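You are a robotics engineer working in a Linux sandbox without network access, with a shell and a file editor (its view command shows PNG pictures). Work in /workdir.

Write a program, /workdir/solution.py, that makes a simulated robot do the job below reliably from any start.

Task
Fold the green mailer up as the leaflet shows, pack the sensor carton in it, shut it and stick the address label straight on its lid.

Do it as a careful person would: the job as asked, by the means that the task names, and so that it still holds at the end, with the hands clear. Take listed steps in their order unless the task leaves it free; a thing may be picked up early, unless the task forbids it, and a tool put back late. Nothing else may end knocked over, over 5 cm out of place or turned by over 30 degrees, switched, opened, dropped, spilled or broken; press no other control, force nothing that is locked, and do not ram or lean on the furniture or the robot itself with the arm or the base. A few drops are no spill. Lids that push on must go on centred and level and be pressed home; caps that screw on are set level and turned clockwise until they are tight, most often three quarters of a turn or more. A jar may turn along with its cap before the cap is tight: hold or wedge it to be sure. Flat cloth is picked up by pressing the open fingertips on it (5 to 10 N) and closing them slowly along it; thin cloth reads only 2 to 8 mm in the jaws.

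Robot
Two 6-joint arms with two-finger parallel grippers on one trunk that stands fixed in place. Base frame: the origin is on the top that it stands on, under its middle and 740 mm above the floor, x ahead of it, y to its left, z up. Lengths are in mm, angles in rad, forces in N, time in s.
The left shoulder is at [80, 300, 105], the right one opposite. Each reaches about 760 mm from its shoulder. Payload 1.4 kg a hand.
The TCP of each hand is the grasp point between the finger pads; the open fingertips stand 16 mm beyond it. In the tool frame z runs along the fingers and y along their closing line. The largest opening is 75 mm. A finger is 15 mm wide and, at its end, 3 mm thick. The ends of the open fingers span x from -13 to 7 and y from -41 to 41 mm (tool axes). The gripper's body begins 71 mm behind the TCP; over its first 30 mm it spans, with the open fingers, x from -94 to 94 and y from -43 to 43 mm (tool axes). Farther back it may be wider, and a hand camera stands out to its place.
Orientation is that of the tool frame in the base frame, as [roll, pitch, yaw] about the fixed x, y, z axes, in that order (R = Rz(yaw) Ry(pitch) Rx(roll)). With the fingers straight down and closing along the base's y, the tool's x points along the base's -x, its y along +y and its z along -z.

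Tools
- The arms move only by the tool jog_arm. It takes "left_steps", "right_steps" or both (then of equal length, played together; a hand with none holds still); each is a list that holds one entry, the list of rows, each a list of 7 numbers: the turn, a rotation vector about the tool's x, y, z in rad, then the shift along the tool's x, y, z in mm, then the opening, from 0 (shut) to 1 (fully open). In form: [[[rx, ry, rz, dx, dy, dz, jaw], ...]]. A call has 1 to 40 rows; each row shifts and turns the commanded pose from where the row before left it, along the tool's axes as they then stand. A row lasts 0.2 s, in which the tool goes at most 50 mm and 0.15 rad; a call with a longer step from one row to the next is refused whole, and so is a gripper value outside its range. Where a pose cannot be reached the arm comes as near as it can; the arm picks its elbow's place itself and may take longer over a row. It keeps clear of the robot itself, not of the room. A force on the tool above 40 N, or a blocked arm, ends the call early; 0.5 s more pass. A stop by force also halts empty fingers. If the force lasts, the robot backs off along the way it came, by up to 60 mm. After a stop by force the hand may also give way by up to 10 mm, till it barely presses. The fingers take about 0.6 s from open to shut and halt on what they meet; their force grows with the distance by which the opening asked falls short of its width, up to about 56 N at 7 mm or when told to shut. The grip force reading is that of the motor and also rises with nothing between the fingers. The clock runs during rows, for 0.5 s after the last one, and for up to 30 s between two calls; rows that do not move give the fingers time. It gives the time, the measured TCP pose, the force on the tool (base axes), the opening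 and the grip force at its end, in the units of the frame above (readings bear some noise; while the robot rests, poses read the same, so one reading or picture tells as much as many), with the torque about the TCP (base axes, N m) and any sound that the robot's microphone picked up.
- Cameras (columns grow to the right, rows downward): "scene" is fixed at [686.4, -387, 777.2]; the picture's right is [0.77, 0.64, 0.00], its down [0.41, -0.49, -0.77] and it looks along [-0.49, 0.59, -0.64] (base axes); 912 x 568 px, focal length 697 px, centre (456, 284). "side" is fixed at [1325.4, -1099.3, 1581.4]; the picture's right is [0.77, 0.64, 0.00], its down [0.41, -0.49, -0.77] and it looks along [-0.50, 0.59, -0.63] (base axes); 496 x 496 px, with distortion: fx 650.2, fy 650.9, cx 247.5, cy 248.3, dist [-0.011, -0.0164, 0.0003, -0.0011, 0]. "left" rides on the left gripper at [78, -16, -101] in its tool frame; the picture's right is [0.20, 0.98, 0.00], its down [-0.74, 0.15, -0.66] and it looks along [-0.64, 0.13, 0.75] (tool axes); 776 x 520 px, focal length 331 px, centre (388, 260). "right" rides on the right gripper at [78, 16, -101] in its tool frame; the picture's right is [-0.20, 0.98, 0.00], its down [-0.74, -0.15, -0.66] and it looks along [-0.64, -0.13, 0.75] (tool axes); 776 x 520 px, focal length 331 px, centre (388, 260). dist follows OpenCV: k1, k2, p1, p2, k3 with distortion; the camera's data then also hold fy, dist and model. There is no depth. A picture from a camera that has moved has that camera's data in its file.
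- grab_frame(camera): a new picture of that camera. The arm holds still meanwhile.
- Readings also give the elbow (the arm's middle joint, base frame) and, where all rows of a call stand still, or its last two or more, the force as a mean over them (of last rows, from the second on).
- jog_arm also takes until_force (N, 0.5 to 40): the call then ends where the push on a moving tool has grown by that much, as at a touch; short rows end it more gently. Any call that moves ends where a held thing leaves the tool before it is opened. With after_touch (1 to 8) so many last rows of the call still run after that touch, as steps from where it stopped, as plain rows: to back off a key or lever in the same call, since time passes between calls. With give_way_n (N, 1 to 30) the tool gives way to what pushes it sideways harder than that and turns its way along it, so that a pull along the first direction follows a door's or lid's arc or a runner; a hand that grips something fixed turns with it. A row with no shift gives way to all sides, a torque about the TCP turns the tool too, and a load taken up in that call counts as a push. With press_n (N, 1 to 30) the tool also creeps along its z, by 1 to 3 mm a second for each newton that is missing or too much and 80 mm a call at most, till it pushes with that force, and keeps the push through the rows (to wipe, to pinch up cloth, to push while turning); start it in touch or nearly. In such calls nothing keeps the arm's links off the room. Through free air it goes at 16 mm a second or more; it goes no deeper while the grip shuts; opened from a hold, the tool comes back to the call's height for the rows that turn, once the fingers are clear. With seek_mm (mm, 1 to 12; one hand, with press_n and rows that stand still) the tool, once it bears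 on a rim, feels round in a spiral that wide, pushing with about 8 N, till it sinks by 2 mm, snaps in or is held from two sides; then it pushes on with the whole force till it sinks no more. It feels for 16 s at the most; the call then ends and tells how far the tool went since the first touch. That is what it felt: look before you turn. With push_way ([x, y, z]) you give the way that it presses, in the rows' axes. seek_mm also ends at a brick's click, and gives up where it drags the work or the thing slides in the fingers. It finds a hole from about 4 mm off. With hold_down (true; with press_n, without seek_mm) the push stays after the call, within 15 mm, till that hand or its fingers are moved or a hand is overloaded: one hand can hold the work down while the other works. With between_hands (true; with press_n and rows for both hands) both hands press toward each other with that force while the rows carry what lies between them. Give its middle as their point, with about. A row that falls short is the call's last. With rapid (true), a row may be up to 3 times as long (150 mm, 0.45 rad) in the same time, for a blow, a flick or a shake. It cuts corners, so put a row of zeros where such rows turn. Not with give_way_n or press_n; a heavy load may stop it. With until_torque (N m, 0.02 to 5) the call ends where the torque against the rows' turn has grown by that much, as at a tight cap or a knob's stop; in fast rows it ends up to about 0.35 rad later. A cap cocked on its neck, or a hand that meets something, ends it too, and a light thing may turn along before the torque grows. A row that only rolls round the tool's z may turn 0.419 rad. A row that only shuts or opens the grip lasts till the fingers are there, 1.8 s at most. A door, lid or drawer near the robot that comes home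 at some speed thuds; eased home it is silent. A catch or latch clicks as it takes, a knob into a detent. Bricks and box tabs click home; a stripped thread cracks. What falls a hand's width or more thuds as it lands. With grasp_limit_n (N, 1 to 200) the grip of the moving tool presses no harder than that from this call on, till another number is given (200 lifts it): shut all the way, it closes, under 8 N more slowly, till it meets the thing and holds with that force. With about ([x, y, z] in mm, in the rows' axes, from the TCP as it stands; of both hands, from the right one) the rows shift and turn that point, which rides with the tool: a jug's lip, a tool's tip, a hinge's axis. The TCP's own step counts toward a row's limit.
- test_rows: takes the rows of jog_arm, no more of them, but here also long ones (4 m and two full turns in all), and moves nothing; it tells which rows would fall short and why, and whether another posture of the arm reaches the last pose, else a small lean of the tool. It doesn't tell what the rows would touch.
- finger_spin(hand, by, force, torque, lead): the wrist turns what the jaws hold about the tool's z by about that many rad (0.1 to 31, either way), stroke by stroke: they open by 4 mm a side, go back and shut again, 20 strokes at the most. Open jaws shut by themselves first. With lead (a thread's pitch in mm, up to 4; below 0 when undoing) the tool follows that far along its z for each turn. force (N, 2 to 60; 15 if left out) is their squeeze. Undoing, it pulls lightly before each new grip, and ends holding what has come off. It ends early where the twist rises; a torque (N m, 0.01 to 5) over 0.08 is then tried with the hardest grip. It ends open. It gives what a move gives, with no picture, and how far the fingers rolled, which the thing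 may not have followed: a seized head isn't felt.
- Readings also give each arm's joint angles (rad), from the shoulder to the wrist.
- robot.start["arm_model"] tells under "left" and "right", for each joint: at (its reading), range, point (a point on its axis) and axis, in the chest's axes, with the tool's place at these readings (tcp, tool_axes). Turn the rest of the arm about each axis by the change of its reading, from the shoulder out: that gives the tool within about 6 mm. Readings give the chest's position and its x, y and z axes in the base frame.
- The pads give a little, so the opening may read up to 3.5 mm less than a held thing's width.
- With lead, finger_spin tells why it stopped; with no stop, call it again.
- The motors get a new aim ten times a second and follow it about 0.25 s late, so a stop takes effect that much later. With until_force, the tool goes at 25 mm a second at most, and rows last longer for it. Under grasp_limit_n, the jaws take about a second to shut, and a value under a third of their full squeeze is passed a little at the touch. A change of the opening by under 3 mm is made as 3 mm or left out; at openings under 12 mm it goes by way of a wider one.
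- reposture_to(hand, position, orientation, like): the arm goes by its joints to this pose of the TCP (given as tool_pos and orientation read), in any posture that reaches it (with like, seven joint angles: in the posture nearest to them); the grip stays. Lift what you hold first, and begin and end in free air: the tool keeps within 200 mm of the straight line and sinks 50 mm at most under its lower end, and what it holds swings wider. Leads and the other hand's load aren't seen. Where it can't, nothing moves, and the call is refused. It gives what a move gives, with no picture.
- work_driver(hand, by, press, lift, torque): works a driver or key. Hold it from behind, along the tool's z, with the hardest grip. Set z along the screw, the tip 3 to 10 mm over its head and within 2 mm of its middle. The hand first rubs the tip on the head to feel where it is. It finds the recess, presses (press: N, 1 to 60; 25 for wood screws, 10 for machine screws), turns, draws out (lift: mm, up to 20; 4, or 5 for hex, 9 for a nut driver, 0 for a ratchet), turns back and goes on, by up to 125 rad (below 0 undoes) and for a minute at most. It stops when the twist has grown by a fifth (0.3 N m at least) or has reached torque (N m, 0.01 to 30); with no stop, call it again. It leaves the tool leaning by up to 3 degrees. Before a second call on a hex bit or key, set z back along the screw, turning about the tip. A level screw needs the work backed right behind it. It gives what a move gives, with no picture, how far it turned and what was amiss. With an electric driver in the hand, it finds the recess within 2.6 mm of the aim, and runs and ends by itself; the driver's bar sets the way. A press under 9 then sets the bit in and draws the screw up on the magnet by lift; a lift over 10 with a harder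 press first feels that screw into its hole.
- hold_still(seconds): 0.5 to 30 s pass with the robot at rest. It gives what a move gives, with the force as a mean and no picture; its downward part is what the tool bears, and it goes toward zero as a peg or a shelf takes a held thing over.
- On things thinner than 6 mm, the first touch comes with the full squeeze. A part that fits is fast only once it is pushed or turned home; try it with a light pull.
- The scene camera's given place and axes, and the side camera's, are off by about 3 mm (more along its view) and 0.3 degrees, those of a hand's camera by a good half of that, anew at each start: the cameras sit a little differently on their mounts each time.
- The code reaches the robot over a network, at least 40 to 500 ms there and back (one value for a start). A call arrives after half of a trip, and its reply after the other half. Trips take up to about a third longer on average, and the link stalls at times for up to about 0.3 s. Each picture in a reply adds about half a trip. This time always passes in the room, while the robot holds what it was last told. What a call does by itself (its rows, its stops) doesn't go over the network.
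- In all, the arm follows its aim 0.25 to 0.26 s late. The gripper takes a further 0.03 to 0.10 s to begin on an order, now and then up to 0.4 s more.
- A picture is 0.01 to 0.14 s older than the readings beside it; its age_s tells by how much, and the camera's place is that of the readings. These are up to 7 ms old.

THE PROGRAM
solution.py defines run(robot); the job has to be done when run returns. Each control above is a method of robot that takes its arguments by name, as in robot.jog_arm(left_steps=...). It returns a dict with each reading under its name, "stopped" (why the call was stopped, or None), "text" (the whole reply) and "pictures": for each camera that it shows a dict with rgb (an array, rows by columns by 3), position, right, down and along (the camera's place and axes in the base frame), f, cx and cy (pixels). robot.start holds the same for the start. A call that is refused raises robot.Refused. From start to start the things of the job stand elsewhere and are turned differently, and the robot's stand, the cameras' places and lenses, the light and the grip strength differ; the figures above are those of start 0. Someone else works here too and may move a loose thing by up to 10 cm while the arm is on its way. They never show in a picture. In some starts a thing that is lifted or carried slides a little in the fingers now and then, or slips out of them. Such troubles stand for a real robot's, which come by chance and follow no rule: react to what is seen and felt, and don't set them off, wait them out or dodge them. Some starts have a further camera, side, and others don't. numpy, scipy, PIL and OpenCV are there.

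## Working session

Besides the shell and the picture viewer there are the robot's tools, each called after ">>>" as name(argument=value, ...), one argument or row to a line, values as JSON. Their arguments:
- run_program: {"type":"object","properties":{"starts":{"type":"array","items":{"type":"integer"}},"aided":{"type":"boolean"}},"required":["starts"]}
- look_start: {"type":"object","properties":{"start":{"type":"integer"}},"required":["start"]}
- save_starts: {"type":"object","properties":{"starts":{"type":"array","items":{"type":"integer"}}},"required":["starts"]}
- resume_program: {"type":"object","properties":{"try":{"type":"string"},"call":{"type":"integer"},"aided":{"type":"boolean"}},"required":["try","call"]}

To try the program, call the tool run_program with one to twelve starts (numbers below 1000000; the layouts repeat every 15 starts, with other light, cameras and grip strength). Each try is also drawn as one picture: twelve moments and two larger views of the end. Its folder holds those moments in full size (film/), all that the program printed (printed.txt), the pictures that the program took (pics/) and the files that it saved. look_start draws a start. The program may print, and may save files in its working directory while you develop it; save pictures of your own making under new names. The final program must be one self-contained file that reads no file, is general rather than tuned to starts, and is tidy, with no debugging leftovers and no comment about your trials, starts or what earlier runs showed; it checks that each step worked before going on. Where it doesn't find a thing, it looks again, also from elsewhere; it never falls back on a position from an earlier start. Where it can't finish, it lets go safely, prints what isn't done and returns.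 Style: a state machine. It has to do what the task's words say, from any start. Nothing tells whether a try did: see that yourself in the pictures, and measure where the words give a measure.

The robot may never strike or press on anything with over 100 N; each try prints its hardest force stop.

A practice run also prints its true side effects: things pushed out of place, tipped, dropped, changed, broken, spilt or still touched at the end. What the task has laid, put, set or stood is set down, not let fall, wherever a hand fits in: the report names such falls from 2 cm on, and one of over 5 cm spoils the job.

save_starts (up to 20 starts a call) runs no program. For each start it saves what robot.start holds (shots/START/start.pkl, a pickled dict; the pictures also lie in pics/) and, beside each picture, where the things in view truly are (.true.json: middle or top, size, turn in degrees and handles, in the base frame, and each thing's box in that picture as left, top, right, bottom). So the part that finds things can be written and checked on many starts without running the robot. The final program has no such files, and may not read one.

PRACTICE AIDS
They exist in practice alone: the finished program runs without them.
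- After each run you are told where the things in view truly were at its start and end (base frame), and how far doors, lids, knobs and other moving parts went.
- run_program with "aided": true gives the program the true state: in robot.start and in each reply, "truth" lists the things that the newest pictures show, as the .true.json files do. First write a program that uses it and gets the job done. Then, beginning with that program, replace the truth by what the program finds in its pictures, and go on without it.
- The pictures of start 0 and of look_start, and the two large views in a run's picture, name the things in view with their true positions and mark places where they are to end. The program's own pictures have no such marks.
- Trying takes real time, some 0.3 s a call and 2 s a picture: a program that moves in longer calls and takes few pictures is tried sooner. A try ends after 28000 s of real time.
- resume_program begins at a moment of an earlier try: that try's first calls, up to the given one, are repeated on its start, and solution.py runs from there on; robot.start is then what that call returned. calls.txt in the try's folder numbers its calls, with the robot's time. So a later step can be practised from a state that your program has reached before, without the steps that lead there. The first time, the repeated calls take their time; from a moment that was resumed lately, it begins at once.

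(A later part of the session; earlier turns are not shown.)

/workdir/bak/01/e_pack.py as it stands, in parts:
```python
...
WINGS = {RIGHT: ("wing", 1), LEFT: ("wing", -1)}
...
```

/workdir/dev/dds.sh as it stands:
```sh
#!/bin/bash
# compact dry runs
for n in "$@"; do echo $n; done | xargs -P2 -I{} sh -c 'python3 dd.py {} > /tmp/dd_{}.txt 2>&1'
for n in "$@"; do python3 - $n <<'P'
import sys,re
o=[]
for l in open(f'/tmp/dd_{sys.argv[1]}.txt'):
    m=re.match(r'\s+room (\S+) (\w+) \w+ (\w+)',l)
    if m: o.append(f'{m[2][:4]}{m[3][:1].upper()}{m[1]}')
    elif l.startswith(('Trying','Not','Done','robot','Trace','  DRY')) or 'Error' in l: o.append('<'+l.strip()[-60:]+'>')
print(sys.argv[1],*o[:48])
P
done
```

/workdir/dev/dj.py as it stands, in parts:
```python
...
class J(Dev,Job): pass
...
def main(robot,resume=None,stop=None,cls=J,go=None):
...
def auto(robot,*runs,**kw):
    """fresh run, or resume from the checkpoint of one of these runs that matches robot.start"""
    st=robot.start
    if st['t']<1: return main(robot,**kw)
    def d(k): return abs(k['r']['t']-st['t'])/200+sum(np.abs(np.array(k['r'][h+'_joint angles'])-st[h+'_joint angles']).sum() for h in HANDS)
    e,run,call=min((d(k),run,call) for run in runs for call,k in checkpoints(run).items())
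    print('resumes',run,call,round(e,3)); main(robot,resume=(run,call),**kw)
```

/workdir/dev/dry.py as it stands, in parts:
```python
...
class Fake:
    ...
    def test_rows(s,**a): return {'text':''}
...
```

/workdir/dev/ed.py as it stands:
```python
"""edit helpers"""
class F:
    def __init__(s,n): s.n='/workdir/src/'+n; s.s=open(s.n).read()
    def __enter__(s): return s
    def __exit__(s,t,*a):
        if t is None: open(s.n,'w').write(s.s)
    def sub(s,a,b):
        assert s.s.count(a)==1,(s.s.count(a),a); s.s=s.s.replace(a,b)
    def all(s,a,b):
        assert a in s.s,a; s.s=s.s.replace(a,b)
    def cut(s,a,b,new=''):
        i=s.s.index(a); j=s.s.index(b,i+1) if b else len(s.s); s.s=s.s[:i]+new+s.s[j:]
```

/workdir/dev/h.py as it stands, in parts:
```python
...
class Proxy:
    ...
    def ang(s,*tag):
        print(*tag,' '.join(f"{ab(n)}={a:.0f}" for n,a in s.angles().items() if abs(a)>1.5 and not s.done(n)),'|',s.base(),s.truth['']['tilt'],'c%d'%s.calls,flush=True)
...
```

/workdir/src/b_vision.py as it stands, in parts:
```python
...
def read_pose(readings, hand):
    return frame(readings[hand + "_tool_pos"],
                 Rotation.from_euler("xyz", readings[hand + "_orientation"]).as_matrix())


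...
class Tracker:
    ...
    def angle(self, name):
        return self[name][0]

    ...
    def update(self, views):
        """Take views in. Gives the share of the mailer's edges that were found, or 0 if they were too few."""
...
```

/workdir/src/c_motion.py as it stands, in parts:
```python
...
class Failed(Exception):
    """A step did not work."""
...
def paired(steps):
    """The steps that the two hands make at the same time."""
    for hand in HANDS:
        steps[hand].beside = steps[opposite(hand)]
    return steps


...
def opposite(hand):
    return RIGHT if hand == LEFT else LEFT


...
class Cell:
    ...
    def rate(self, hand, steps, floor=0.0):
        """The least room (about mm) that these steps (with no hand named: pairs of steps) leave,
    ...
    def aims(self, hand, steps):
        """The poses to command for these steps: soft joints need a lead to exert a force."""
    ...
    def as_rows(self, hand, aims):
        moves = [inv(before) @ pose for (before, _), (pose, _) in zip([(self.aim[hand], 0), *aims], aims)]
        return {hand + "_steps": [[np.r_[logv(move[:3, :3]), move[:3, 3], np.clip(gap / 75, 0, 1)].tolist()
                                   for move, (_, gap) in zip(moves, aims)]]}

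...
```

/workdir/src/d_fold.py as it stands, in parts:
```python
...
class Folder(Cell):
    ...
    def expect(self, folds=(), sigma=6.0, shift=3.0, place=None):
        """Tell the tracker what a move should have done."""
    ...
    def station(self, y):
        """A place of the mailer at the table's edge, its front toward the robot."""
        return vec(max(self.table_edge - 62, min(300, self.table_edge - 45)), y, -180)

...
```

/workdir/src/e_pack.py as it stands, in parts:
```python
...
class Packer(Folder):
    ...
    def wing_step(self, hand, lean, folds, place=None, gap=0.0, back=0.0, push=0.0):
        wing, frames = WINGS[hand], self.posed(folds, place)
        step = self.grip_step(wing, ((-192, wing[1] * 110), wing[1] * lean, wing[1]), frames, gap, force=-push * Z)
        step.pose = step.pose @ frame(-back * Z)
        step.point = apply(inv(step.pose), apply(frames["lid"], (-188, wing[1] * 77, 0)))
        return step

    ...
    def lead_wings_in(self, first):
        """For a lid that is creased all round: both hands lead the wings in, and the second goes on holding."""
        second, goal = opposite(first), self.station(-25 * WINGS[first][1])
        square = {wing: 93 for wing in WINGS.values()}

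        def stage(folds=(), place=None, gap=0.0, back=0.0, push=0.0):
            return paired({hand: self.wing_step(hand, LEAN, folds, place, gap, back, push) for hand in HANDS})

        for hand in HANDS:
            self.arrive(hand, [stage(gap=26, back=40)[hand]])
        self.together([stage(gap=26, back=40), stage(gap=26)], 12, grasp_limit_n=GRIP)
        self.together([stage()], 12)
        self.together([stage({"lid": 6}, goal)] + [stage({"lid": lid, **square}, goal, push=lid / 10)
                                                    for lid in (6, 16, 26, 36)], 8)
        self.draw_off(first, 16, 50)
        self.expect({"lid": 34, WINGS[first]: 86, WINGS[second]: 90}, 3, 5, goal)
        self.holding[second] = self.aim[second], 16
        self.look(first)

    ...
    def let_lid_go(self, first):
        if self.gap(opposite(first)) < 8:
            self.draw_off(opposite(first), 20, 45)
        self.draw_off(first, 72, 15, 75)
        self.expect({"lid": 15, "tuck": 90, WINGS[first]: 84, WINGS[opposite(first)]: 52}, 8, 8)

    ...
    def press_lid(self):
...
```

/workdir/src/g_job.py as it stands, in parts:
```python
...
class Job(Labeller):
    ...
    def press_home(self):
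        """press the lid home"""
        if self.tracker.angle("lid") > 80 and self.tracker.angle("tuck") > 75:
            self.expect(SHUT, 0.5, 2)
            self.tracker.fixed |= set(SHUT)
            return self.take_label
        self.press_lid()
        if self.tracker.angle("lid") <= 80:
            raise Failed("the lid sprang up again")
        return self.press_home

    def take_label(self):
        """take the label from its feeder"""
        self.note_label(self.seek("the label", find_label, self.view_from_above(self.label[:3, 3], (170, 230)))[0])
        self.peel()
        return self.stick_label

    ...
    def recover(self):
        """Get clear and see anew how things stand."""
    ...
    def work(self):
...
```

>>> resume_program(
  try="067_start210",
  call=406,
  aided=true,
)

```text
start 210: the program ran to its end; ended at 1096 s after 118 calls; force stops 0; side effects: none; picture: runs/074_start210/film.png
truly, at the start (base frame, mm): green mailer middle [261.0, 243.0, 2.0], turned 127.0 degrees; sensor carton middle [125.0, -120.0, 16.0], turned 89.0 degrees; green mailer inside top [258.0, 241.0, 3.0], turned 127.0 degrees; address label middle [138.0, 550.0, 75.0], turned 89.0 degrees; green mailer front wall middle [330.0, 294.0, 2.0], turned to 0.0 degrees (shut 90.0, open 0.0); green mailer left front ear middle [395.0, 206.0, 2.0], turned to -0.0 degrees (shut 90.0, open 0.0); green mailer right front ear middle [263.0, 382.0, 2.0], turned to -0.0 degrees (shut 90.0, open 0.0); green mailer left outer wall middle [332.0, 149.0, 2.0], turned to -0.0 degrees (shut 90.0, open 0.0); green mailer left wall top middle [351.0, 123.0, 2.0], turned to 0.0 degrees (shut 90.0, open 0.0); green mailer left inner wall middle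 [370.0, 98.0, 2.0], turned to 0.0 degrees (shut 90.0, open 0.0); green mailer right outer wall middle [191.0, 338.0, 2.0], turned to -0.0 degrees (shut 90.0, open 0.0); green mailer back wall middle [193.0, 192.0, 2.0], turned to -0.0 degrees (shut 90.0, open 0.0); green mailer left back ear middle [260.0, 105.0, 2.0], turned to 0.0 degrees (shut 90.0, open 0.0); green mailer right wall top middle [172.0, 363.0, 2.0], turned to 0.0 degrees (shut 90.0, open 0.0); green mailer right inner wall middle [153.0, 389.0, 2.0], turned to 0.0 degrees (shut 90.0, open 0.0); green mailer right back ear middle [128.0, 281.0, 2.0], turned to 0.0 degrees (shut 90.0, open 0.0)
truly, at the end (base frame, mm): green mailer middle [358.0, -16.0, 2.0], turned -86.0 degrees; sensor carton middle [364.0, -23.0, 19.0], turned 94.0 degrees; green mailer inside top [362.0, -16.0, 3.0], turned -86.0 degrees; address label middle [138.0, 550.0, 75.0], turned 89.0 degrees; label feeder middle [102.0, 551.0, 38.0], turned 89.0 degrees
truly, parts that move: green mailer front wall turns from 90 (shut) to 0 (open) degrees: 0 at the start, 0 to 89.6 on the way, 89.6 at the end; green mailer left front ear turns from 90 (shut) to 0 (open) degrees: -0 at the start, -0 to 89.5 on the way, 89.5 at the end; green mailer right front ear turns from 90 (shut) to 0 (open) degrees: -0 at the start, -0 to 89.5 on the way, 89.5 at the end; green mailer left outer wall turns from 90 (shut) to 0 (open) degrees: -0 at the start, -0 to 89.5 on the way, 89.5 at the end; green mailer left wall top turns from 90 (shut) to 0 (open) degrees: 0 at the start, 0 to 95.1 on the way, 94.7 at the end; green mailer left inner wall turns from 90 (shut) to 0 (open) degrees: 0 at the start, 0 to 84.5 on the way, 84.5 at the end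; green mailer right outer wall turns from 90 (shut) to 0 (open) degrees: -0 at the start, -0 to 89.6 on the way, 89.5 at the end; green mailer back wall turns from 90 (shut) to 0 (open) degrees: -0 at the start, -0 to 91 on the way, 89.9 at the end
Trying again to fold the lid's flaps and lead them in: the hands were stopped at the lid.
 Trying again to fold the lid's flaps and lead them in: the hands were stopped at the lid.
 Trying again to fold the lid's flaps and lead them in: the hands were stopped at the lid.
 Not done: could not fold the lid's flaps and lead them in, nor do what comes after that.
```

```bash
cd /workdir/runs/074_start210; sed -e 's/  */ /g' trace.txt | cut -c1-170 | head -60
```

```text
let go w+=83 LI=13 w-=50 TU=78 | [338. -25. 172.] 0 c407
 look 0 l 404/431 1s err [-0. -1.6 -0.1] BA-3 LI+4
 look 2 r 411/472 1s err [-0. -1.5 -0.1] BA-3 LI+4
recovered w+=83 LI=12 w-=50 TU=77 | [338. -25. 172.] 0 c421
== fold_flaps call 421 t 877 cpu 8 carton [-8.6 3.8 19. ] yaw -89 tilt 0 z [3.0, 35.0]
 look 4 l 283/301 1s err [ 0. -1.5 -0.1] LI+4
 look 6 r 238/260 2s err [-0. -1.7 -0.2] LI+3
 together l [ -12.3 -100.9 127.1] F[-1. 1. 0.] gap 25.7/0 w+=83 LI=12 w-=50 TU=86 | [346. -25. 176.] 0 c430
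 r [ -7.5 81.5 129.8] F[-1. 1. 0.] gap 26.1/0 w+=83 LI=12 w-=50 TU=86 | [346. -25. 176.] 0 c430
 together l [ -13.7 -100.2 127.8] F[0. 1. 0.] gap 2.0/56 w+=87 LI=13 w-=48 TU=87 | [345. -28. 176.] 0 c431
 r [ -7.9 81.4 127. ] F[-1. -0. -0.] gap 1.7/56 w+=87 LI=13 w-=48 TU=87 | [345. -28. 176.] 0 c431
 TEXT 432 None ['left hand out of reach, approached as far as the arm can: row 10 (row 10: the arm would meet the other arm; short by 3.0 mm and 0.087 rad)']
Trying again to fold the lid's flaps and lead them in: the hands were stopped at the lid.
 TEXT 434 None ['right hand out of reach, approached as far as the arm can: row 6 (row 6: the arm would meet the other arm; short by 10.0 mm and 0.0 rad)', 'the right for
 look 8 l 535/567 1s err [-0.2 -1.7 0.1]
 look 10 r 536/599 1s err [-0.1 -1.6 0.1]
== fold_flaps call 446 t 930 cpu 19 carton [-8.5 4.2 19. ] yaw -89 tilt 0 z [3.0, 35.0]
 look 12 l 419/451 1s err [ 0. -1.4 0.2] w++3
 look 14 r 375/418 1s err [-0. -1.7 0.1]
 together l [-14.4 -96.9 131.4] F[-1. 0. 1.] gap 26.1/0 w+=83 LI=12 w-=50 TU=90 | [ 363. -15. -169.] 0 c455
 r [ -7.4 81.7 128.8] F[-1. -1. -0.] gap 26.1/0 w+=83 LI=12 w-=50 TU=90 | [ 363. -15. -169.] 0 c455
 together l [-14.8 -98.7 129.2] F[-1. 0. 2.] gap 2.0/56 w+=87 LI=14 w-=49 TU=90 | [ 363. -19. -168.] 0 c456
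 r [ -7.9 81.5 128.8] F[-0. -0. 0.] gap 1.7/56 w+=87 LI=14 w-=49 TU=90 | [ 363. -19. -168.] 0 c456
 TEXT 457 None ['left hand out of reach, approached as far as the arm can: row 9 (row 9: the arm would meet the other arm; short by 4.0 mm and 0.087 rad)']
Trying again to fold the lid's flaps and lead them in: the hands were stopped at the lid.
 TEXT 459 None ['right hand out of reach, approached as far as the arm can: row 7 (row 7: the arm would meet the other arm; short by 12.0 mm and 0.0 rad)']
 look 16 l 487/509 1s err [-0.2 -0.7 0.5]
 look 18 r 569/614 1s err [-0.5 -0.9 0.5]
== fold_flaps call 471 t 987 cpu 31 carton [-6.6 4.6 19. ] yaw -89 tilt 0 z [3.0, 35.0]
 look 20 l 485/513 1s err [-0.4 -0.9 0.5]
 look 22 r 389/417 1s err [-0.5 -1.2 0.4]
 together l [-13.9 -98.7 130. ] F[-0. 1. 0.] gap 26.1/0 w+=83 LI=12 w-=50 TU=94 | [ 364. -15. -172.] 0 c480
 r [ -8.1 82.1 131.4] F[-1. 0. 0.] gap 26.1/0 w+=83 LI=12 w-=50 TU=94 | [ 364. -15. -172.] 0 c480
 together l [ -14.9 -100.1 129.7] F[-0. 0. -0.] gap 2.0/56 w+=87 LI=14 w-=48 TU=91 | [ 364. -19. -171.] 0 c481
 r [ -8.5 81.3 130.4] F[-0. -2. 1.] gap 1.7/56 w+=87 LI=14 w-=48 TU=91 | [ 364. -19. -171.] 0 c481
 TEXT 482 None ['left hand out of reach, approached as far as the arm can: row 9 (row 9: the arm would meet the other arm; short by 4.0 mm and 0.087 rad)']
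Trying again to fold the lid's flaps and lead them in: the hands were stopped at the lid.
 TEXT 484 None ['right hand out of reach, approached as far as the arm can: row 6 (row 6: the arm would meet the other arm; short by 10.0 mm and 0.0 rad)']
 look 24 l 554/607 1s err [-0.9 -1.7 0.2]
 look 26 r 569/623 1s err [-0.8 -1.6 0.2]
== fold_flaps call 496 t 1041 cpu 41 carton [-5.6 7.3 19. ] yaw -89 tilt 0 z [3.0, 35.0]
 look 28 l 444/476 1s err [-0.8 -1.5 0.2]
 look 30 r 384/412 1s err [-0.8 -1.7 0.2]
 together l [-14.1 -99.7 127.5] F[-1. 1. -1.] gap 26.1/0 w+=83 LI=12 w-=50 TU=93 | [ 366. -14. -174.] 1 c505
 r [ -9.5 80.7 130.7] F[-1. -1. 1.] gap 26.1/0 w+=83 LI=12 w-=50 TU=93 | [ 366. -14. -174.] 1 c505
 together l [ -15.8 -100.5 127.6] F[1. 2. 0.] gap 2.0/56 w+=88 LI=14 w-=48 TU=91 | [ 365. -18. -173.] 0 c506
 r [ -9.4 79.9 128.2] F[-0. -1. 1.] gap 1.7/56 w+=88 LI=14 w-=48 TU=91 | [ 365. -18. -173.] 0 c506
 TEXT 507 None ['left hand out of reach, approached as far as the arm can: row 9 (row 9: the arm would meet the other arm; short by 4.0 mm and 0.087 rad)']
Trying again to fold the lid's flaps and lead them in: the hands were stopped at the lid.
 TEXT 509 None ['right hand out of reach, approached as far as the arm can: row 7 (row 7: the arm would meet the other arm; short by 11.0 mm and 0.0 rad)', 'the right for
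 TEXT 511 None ['left hand out of reach, approached as far as the arm can: row 1 (row 1: the arm would meet the other arm; short by 25.0 mm and 0.07 rad)']
 TEXT 513 None ['the left forearm leant on something, up to 6 N']
 look 32 l 556/604 1s err [-1.3 -1.7 -0.3]
 look 34 r 565/611 1s err [-1.2 -1.6 -0.4]
== fold_flaps call 523 t 1092 cpu 48 carton [-5.5 7.4 19. ] yaw -90 tilt 0 z [3.0, 35.0]
Not done: could not fold the lid's flaps and lead them in, nor do what comes after that.
```

```bash
cd /workdir/dev; cat > exp.py <<'EOF'
from dj import *
import re
def run(robot):
    st=robot.start
    if st['t']<1: return auto(robot)
    def go(c):
        p=c.robot; p.calls=406; c.resume=None
        for h in HANDS: c.aim[h]=read_pose(st,h); c.opening[h]=c.gap(h); c.adrift.add(h)
        c.expect({"lid":30,"tuck":140,("wing",1):85,("wing",-1):85},5,5,c.station(-25))
        c.let_lid_go(RIGHT); c.expect({'lid':13,'tuck':88},1,1)
        for edge in (398,352):
          c.table_edge=edge
          for (lr,ll),w,(y,yaw) in product(((45,45),(55,45),(60,42),(42,55),(38,48)),(88,91),((-25,0),(-5,0))):
            G=c.station(y)+yaw*Z
            def stage(lid,a,b,back=0):
                f={'lid':lid,('wing',1):a,('wing',-1):b}
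                return paired({RIGHT:c.wing_step(RIGHT,lr,f,G,0,back),LEFT:c.wing_step(LEFT,ll,f,G)})
            S=[stage(10,80,50),stage(10,w,w),stage(22,w,w),stage(34,w,w),stage(34,w,w,45)]
            r=c.rate(None,S,-99)
            if r<-1: print(edge,lr,ll,w,y,'rate %.0f'%r); continue
            call={}
            for h in HANDS: call.update(c.as_rows(h,c.aims(h,[s[h] for s in S])))
            t=p.test_rows(**call)['text']
            print(edge,lr,ll,w,y,'rate %.0f'%r,re.findall(r'row (\d+)[^;]*?(other arm)?; short by ([\d.]+) mm and ([\d.]+)',t) or t[:60])
    main(robot,resume=('068_start210',377),go=go)
EOF
```

```text
(no output)
```

>>> resume_program(
  try="067_start210",
  call=406,
  aided=true,
)

```text
start 210: the program ran to its end; ended at 839 s after 33 calls; force stops 0; side effects: none; picture: runs/075_start210/film.png
truly, at the start (base frame, mm): green mailer middle [261.0, 243.0, 2.0], turned 127.0 degrees; sensor carton middle [125.0, -120.0, 16.0], turned 89.0 degrees; green mailer inside top [258.0, 241.0, 3.0], turned 127.0 degrees; address label middle [138.0, 550.0, 75.0], turned 89.0 degrees; green mailer front wall middle [330.0, 294.0, 2.0], turned to 0.0 degrees (shut 90.0, open 0.0); green mailer left front ear middle [395.0, 206.0, 2.0], turned to -0.0 degrees (shut 90.0, open 0.0); green mailer right front ear middle [263.0, 382.0, 2.0], turned to -0.0 degrees (shut 90.0, open 0.0); green mailer left outer wall middle [332.0, 149.0, 2.0], turned to -0.0 degrees (shut 90.0, open 0.0); green mailer left wall top middle [351.0, 123.0, 2.0], turned to 0.0 degrees (shut 90.0, open 0.0); green mailer left inner wall middle [370.0, 98.0, 2.0], turned to 0.0 degrees (shut 90.0, open 0.0); green mailer right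 outer wall middle [191.0, 338.0, 2.0], turned to -0.0 degrees (shut 90.0, open 0.0); green mailer back wall middle [193.0, 192.0, 2.0], turned to -0.0 degrees (shut 90.0, open 0.0); green mailer left back ear middle [260.0, 105.0, 2.0], turned to 0.0 degrees (shut 90.0, open 0.0); green mailer right wall top middle [172.0, 363.0, 2.0], turned to 0.0 degrees (shut 90.0, open 0.0); green mailer right inner wall middle [153.0, 389.0, 2.0], turned to 0.0 degrees (shut 90.0, open 0.0); green mailer right back ear middle [128.0, 281.0, 2.0], turned to 0.0 degrees (shut 90.0, open 0.0)
truly, at the end (base frame, mm): green mailer middle [338.0, -25.0, 2.0], turned -98.0 degrees; sensor carton middle [347.0, -30.0, 19.0], turned 83.0 degrees; address label middle [138.0, 550.0, 75.0], turned 89.0 degrees; green mailer tuck flap middle [342.0, -26.0, 166.0], turned to 77.6 degrees (shut 90.0, open 0.0); green mailer left front ear middle [319.0, 64.0, 29.0], turned to 89.5 degrees (shut 90.0, open 0.0); green mailer right lid wing middle [348.0, -107.0, 109.0], turned to 83.2 degrees (shut 90.0, open 0.0); green mailer left wall top middle [351.0, 59.0, 59.0], turned to 94.9 degrees (shut 90.0, open 0.0); green mailer front wall middle [282.0, -17.0, 30.0], turned to 89.5 degrees (shut 90.0, open 0.0); green mailer lid middle [380.0, -32.0, 113.0], turned to 12.6 degrees (shut 90.0, open 0.0); green mailer left lid wing middle [378.0, 61.0, 110.0], turned to 49.7 degrees (shut 90.0, open 0.0); green mailer left inner wall middle [350.0, 55.0, 30.0], turned to 84.5 degrees (shut 90.0, open 0.0); green mailer left outer wall middle [351.0, 62.0, 31.0], turned to 89.5 degrees (shut 90.0, open 0.0); green mailer right wall top middle [326.0, -109.0, 59.0], turned to 94.9 degrees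 (shut 90.0, open 0.0); green mailer right inner wall middle [326.0, -106.0, 30.0], turned to 85.4 degrees (shut 90.0, open 0.0); green mailer right outer wall middle [325.0, -113.0, 31.0], turned to 89.6 degrees (shut 90.0, open 0.0); green mailer right front ear middle [294.0, -105.0, 29.0], turned to 89.5 degrees (shut 90.0, open 0.0)
truly, parts that move: green mailer front wall turns from 90 (shut) to 0 (open) degrees: 0 at the start, 0 to 89.5 on the way, 89.5 at the end; green mailer left front ear turns from 90 (shut) to 0 (open) degrees: -0 at the start, -0 to 89.5 on the way, 89.5 at the end; green mailer right front ear turns from 90 (shut) to 0 (open) degrees: -0 at the start, -0 to 89.5 on the way, 89.5 at the end; green mailer left outer wall turns from 90 (shut) to 0 (open) degrees: -0 at the start, -0 to 89.5 on the way, 89.5 at the end; green mailer left wall top turns from 90 (shut) to 0 (open) degrees: 0 at the start, 0 to 95.1 on the way, 94.9 at the end; green mailer left inner wall turns from 90 (shut) to 0 (open) degrees: 0 at the start, 0 to 84.5 on the way, 84.5 at the end; green mailer right outer wall turns from 90 (shut) to 0 (open) degrees: -0 at the start, -0 to 89.6 on the way, 89.6 at the end; green mailer back wall turns from 90 (shut) to 0 (open) degrees: -0 at the start, -0 to -0 on the way, -0 at the end
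```

```bash
cd /workdir/runs/075_start210; sed -e 's/  */ /g' -e "s/'//g" -e 's/other arm/o/g' trace.txt | cut -c1-130 | head -60
```

```text
398 45 45 88 -25 rate 1 every row is in reach
398 45 45 88 -5 rate 3 every row is in reach
398 45 45 91 -25 rate 1 [(2, o, 3.0, 0.052)]
398 45 45 91 -5 rate 1 [(2, o, 5.0, 0.087)]
398 55 45 88 -25 rate 1 every row is in reach
398 55 45 88 -5 rate 1 every row is in reach
398 55 45 91 -25 rate 1 [(5, o, 29.0, 0.0)]
398 55 45 91 -5 rate 1 [(5, o, 39.0, 0.0)]
398 60 42 88 -25 rate 1 every row is in reach
398 60 42 88 -5 rate 1 every row is in reach
398 60 42 91 -25 rate 1 every row is in reach
398 60 42 91 -5 rate 1 every row is in reach
398 42 55 88 -25 rate -2
398 42 55 88 -5 rate 1 every row is in reach
398 42 55 91 -25 rate -0 every row is in reach
398 42 55 91 -5 rate 1 every row is in reach
398 38 48 88 -25 rate -6
398 38 48 88 -5 rate -2
398 38 48 91 -25 rate -4
398 38 48 91 -5 rate -0 every row is in reach
352 45 45 88 -25 rate 1 [(5, o, 46.0, 0.017)]
352 45 45 88 -5 rate 3 every row is in reach
352 45 45 91 -25 rate 1 [(2, o, 7.0, 0.14), (3, o, 15.0, 0.175)]
352 45 45 91 -5 rate 1 [(2, o, 6.0, 0.122), (3, o, 15.0, 0.175)]
352 55 45 88 -25 rate 1 [(5, o, 35.0, 0.0)]
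352 55 45 88 -5 rate 1 [(5, o, 46.0, 0.0)]
352 55 45 91 -25 rate 1 [(3, o, 17.0, 0.175)]
352 55 45 91 -5 rate 1 [(3, o, 17.0, 0.175)]
352 60 42 88 -25 rate 1 every row is in reach
352 60 42 88 -5 rate 1 every row is in reach
352 60 42 91 -25 rate 1 [(5, o, 17.0, 0.0)]
352 60 42 91 -5 rate 1 [(5, o, 32.0, 0.0)]
352 42 55 88 -25 rate -2
352 42 55 88 -5 rate 1 every row is in reach
352 42 55 91 -25 rate -0 [(3, o, 16.0, 0.157)]
352 42 55 91 -5 rate 1 every row is in reach
352 38 48 88 -25 rate -7
352 38 48 88 -5 rate -3
352 38 48 91 -25 rate -5
352 38 48 91 -5 rate -1 [(3, o, 16.0, 0.157)]
```

```bash
cd /workdir/dev; export OMP_NUM_THREADS=1; cat > /tmp/e1.py <<'EOF'
from ed import F
with F('e_pack.py') as f:
    f.sub("""        second, goal = opposite(first), self.station(-25 * WINGS[first][1])
        square = {wing: 93 for wing in WINGS.values()}
""","""        second, goal = opposite(first), self.station(-5 * WINGS[first][1])
        square = {WINGS[first]: 86, WINGS[second]: 90}
""")
    f.sub("""[stage({"lid": 6}, goal)]""","""[stage({"lid": 10}, goal)]""")
    f.sub("for lid in (6, 16, 26, 36)], 8)","for lid in (10, 18, 27, 36)], 8)")
    f.sub("""self.expect({"lid": 34, WINGS[first]: 86, WINGS[second]: 90}, 3, 5, goal)""","""self.expect({"lid": 34, **square}, 3, 5, goal)""")
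EOF
PYTHONPATH=.:$PYTHONPATH python3 /tmp/e1.py; cat > exp.py <<'EOF'
from dj import *
def run(robot):
    st=robot.start
    if st['t']<1: return auto(robot)
    def go(c):
        p=c.robot; p.calls=406; c.resume=None; g_job.MOST_FAILURES=2
        for h in HANDS: c.aim[h]=read_pose(st,h); c.opening[h]=c.gap(h); c.adrift.add(h)
        c.expect({"lid":30,"tuck":140,("wing",1):85,("wing",-1):85},5,5,c.station(-25))
        c.let_lid_go(RIGHT); p.ang('let go'); c.recover(); p.ang('recovered')
        c.resume='fold_flaps'; c.stop='take_label'; c.work()
    main(robot,resume=('068_start210',377),go=go)
EOF
```

```text
(no output)
```

>>> resume_program(
  try="067_start210",
  call=406,
  aided=true,
)

```text
start 210: the program ran to its end; ended at 940 s after 51 calls; force stops 0; side effects: none; picture: runs/076_start210/film.png
truly, at the start (base frame, mm): green mailer middle [261.0, 243.0, 2.0], turned 127.0 degrees; sensor carton middle [125.0, -120.0, 16.0], turned 89.0 degrees; green mailer inside top [258.0, 241.0, 3.0], turned 127.0 degrees; address label middle [138.0, 550.0, 75.0], turned 89.0 degrees; green mailer front wall middle [330.0, 294.0, 2.0], turned to 0.0 degrees (shut 90.0, open 0.0); green mailer left front ear middle [395.0, 206.0, 2.0], turned to -0.0 degrees (shut 90.0, open 0.0); green mailer right front ear middle [263.0, 382.0, 2.0], turned to -0.0 degrees (shut 90.0, open 0.0); green mailer left outer wall middle [332.0, 149.0, 2.0], turned to -0.0 degrees (shut 90.0, open 0.0); green mailer left wall top middle [351.0, 123.0, 2.0], turned to 0.0 degrees (shut 90.0, open 0.0); green mailer left inner wall middle [370.0, 98.0, 2.0], turned to 0.0 degrees (shut 90.0, open 0.0); green mailer right outer wall middle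 [191.0, 338.0, 2.0], turned to -0.0 degrees (shut 90.0, open 0.0); green mailer back wall middle [193.0, 192.0, 2.0], turned to -0.0 degrees (shut 90.0, open 0.0); green mailer left back ear middle [260.0, 105.0, 2.0], turned to 0.0 degrees (shut 90.0, open 0.0); green mailer right wall top middle [172.0, 363.0, 2.0], turned to 0.0 degrees (shut 90.0, open 0.0); green mailer right inner wall middle [153.0, 389.0, 2.0], turned to 0.0 degrees (shut 90.0, open 0.0); green mailer right back ear middle [128.0, 281.0, 2.0], turned to 0.0 degrees (shut 90.0, open 0.0)
truly, at the end (base frame, mm): green mailer middle [333.0, -18.0, 2.0], turned -89.0 degrees; sensor carton middle [343.0, -21.0, 19.0], turned 93.0 degrees; address label middle [138.0, 550.0, 75.0], turned 89.0 degrees; green mailer lid middle [334.0, -18.0, 57.0], turned to 91.1 degrees (shut 90.0, open 0.0); green mailer right wall top middle [336.0, -103.0, 59.0], turned to 93.8 degrees (shut 90.0, open 0.0); green mailer left wall top middle [331.0, 67.0, 59.0], turned to 94.9 degrees (shut 90.0, open 0.0); green mailer right lid wing middle [336.0, -95.0, 36.0], turned to 88.9 degrees (shut 90.0, open 0.0); green mailer tuck flap middle [281.0, -19.0, 29.0], turned to 91.4 degrees (shut 90.0, open 0.0); green mailer front wall middle [276.0, -20.0, 30.0], turned to 89.2 degrees (shut 90.0, open 0.0); green mailer right front ear middle [304.0, -104.0, 30.0], turned to 89.5 degrees (shut 90.0, open 0.0); green mailer right inner wall middle [335.0, -99.0, 31.0], turned to 85.5 degrees (shut 90.0, open 0.0); green mailer left lid wing middle [332.0, 59.0, 36.0], turned to 88.9 degrees (shut 90.0, open 0.0); green mailer right outer wall middle [336.0, -107.0, 31.0], turned to 89.5 degrees (shut 90.0, open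 0.0); green mailer left outer wall middle [331.0, 70.0, 31.0], turned to 89.5 degrees (shut 90.0, open 0.0); green mailer left inner wall middle [331.0, 63.0, 30.0], turned to 84.4 degrees (shut 90.0, open 0.0); green mailer back wall middle [389.0, -17.0, 31.0], turned to 91.3 degrees (shut 90.0, open 0.0)
truly, parts that move: green mailer front wall turns from 90 (shut) to 0 (open) degrees: 0 at the start, 0 to 89.6 on the way, 89.2 at the end; green mailer left front ear turns from 90 (shut) to 0 (open) degrees: -0 at the start, -0 to 89.5 on the way, 89.5 at the end; green mailer right front ear turns from 90 (shut) to 0 (open) degrees: -0 at the start, -0 to 89.5 on the way, 89.5 at the end; green mailer left outer wall turns from 90 (shut) to 0 (open) degrees: -0 at the start, -0 to 89.5 on the way, 89.5 at the end; green mailer left wall top turns from 90 (shut) to 0 (open) degrees: 0 at the start, 0 to 95.1 on the way, 94.9 at the end; green mailer left inner wall turns from 90 (shut) to 0 (open) degrees: 0 at the start, 0 to 84.5 on the way, 84.4 at the end; green mailer right outer wall turns from 90 (shut) to 0 (open) degrees: -0 at the start, -0 to 89.6 on the way, 89.5 at the end; green mailer back wall turns from 90 (shut) to 0 (open) degrees: -0 at the start, -0 to 91.3 on the way, 91.3 at the end
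```

```bash
cd /workdir/runs/076_start210; sed -e 's/  */ /g' trace.txt | cut -c1-170 | tail -n +9 | head -50
```

```text
 r [ -7.2 81.1 129.3] F[-1. 0. 0.] gap 26.1/0 w+=83 LI=12 w-=50 TU=86 | [346. -25. 175.] 0 c430
 together l [-14.8 -99.7 129.2] F[ 1. -0. 1.] gap 2.0/56 w+=86 LI=13 w-=48 TU=86 | [345. -27. 175.] 0 c431
 r [ -7.6 81. 127.1] F[-0. 0. -0.] gap 2.0/56 w+=86 LI=13 w-=48 TU=86 | [345. -27. 175.] 0 c431
 together l [ 24.4 -96.3 106.9] F[ 1. -2. 4.] gap 2.0/56 w+=90 LI=34 w-=85 TU=86 | [ 349. -6. -175.] 1 c432
 r [ 1.3 58. 103.9] F[-1. -0. 4.] gap 1.7/56 w+=90 LI=34 w-=85 TU=86 | [ 349. -6. -175.] 1 c432
 look 8 r 280/294 0s err [-0.9 0. 0.3] TU-3
 look 10 r 193/224 1s err [-0.7 0. 0.2] TU-4
 fold the tuck flap (1,32,47,1) r [ 14.4 33.3 160. ] F[1. 0. 0.] gap 55.8/0 w+=85 LI=34 w-=85 TU=86 | [ 348. -6. -176.] 1 c440
 tuck 95 r 29 f 1.8 r [ 3. 31.5 134.3] F[ 0. -0. 0.] gap 52.8/1 w+=85 LI=34 w-=85 TU=102 | [ 348. -6. -176.] 1 c443
 tuck 108 r 30 f 1.5 r [ -0.1 31.4 128.7] F[-1. 1. 1.] gap 49.8/0 w+=85 LI=34 w-=85 TU=113 | [ 348. -6. -176.] 1 c444
 pinched r [ -2.6 31.7 119.8] F[-1. -0. 2.] gap 22.4/1 w+=85 LI=34 w-=87 TU=151 | [ 346. -4. -177.] 0 c445
 together l [ 14.8 -77.7 105.1] F[-2. 3. 2.] gap 2.0/56 w+=86 LI=35 w-=91 TU=150 | [ 346. -5. -177.] 0 c446
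 r [ -1.3 33.2 116.9] F[1. 0. 4.] gap 22.4/2 w+=86 LI=35 w-=91 TU=150 | [ 346. -5. -177.] 0 c446
 together l [ 62.1 -76.4 111.9] F[-0. -2. 0.] gap 16.2/0 w+=86 LI=35 w-=86 TU=150 | [ 346. -5. -177.] 0 c447
 r [ -1. 32.8 116.8] F[0. 0. 4.] gap 22.4/2 w+=86 LI=35 w-=86 TU=150 | [ 346. -5. -177.] 0 c447
 sunk r [31.5 36.1 64.5] F[1. 2. 4.] gap 35.6/2 w+=89 LI=78 w-=89 TU=131 | [ 344. -8. -177.] 0 c448
 trimmed r [42.5 43.3 67.9] F[-0. 0. 0.] gap 35.6/2 w+=89 LI=76 w-=88 TU=130 | [ 336. -17. -177.] 0 c450
 rocked r [46.6 42. 84.6] F[-1. 0. 1.] gap 49.8/0 w+=88 LI=71 w-=88 TU=103 | [ 333. -17. -178.] 0 c451
 down r [50.1 41.2 68.2] F[1. 0. 4.] gap 52.8/1 w+=89 LI=85 w-=89 TU=95 | [ 333. -17. -178.] 0 c452
 pressed r [52.6 47.6 59.8] F[-2. 0. 10.] gap 52.8/0 w+=89 LI=91 w-=89 TU=92 | [ 331. -20. -178.] 0 c453
 off r [ 43.8 33.4 104.3] F[-1. -0. -0.] gap 52.8/0 w+=89 LI=91 w-=89 TU=91 | [ 333. -18. -179.] 0 c455
 look 12 r 295/318 1s err [-0.2 -0.9 0.2]
== press_home call 457 t 940 cpu 11
== take_label call 457 t 940 cpu 11
```

```bash
cd /workdir/dev; export OMP_NUM_THREADS=1; cat > /tmp/e1.py <<'EOF'
from ed import F
with F('g_job.py') as f:
    f.cut("""        if self.tracker.angle("lid") > 80 and""","""    def take_label(self)""","""        if self.tracker.angle("lid") < 86 or self.tracker.angle("tuck") < 75:
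            self.press_lid()
        if self.tracker.angle("lid") < 80 or self.tracker.angle("tuck") < 75:
            raise Failed("the lid sprang up again")
        self.expect(SHUT, 0.5, 2)
        self.tracker.fixed |= set(SHUT)
        return self.take_label

""")
EOF
PYTHONPATH=.:$PYTHONPATH python3 /tmp/e1.py; printf 'from dj import *\ndef run(robot): auto(robot)\n' > exp.py; ./dds.sh 2 13 | cut -c1-220
```

```text
2 slidB13 liftF9 dragM16 foldF2 holdB4 raisB14 takeM5 foldB15 takeM7 foldE5 foldE3 takeM9 foldE5 foldE3 tipM14 takeM7 rollA5 tipM16 takeM1 rollA6 packC1 creaW1 foldT6 takeL14 pinL10 <Done.> <robot s 650.6 cpu 33>
13 slidB16 liftF7 dragM14 foldF3 holdB4 raisB16 takeM6 foldB11 takeM11 foldE6 foldE4 takeM9 foldE6 foldE3 tipM17 takeM11 rollA5 tipM15 takeM5 rollA6 packC0 creaW1 foldT6 takeL12 pinL10 <Done.> <robot s 651.8000000000001 
```

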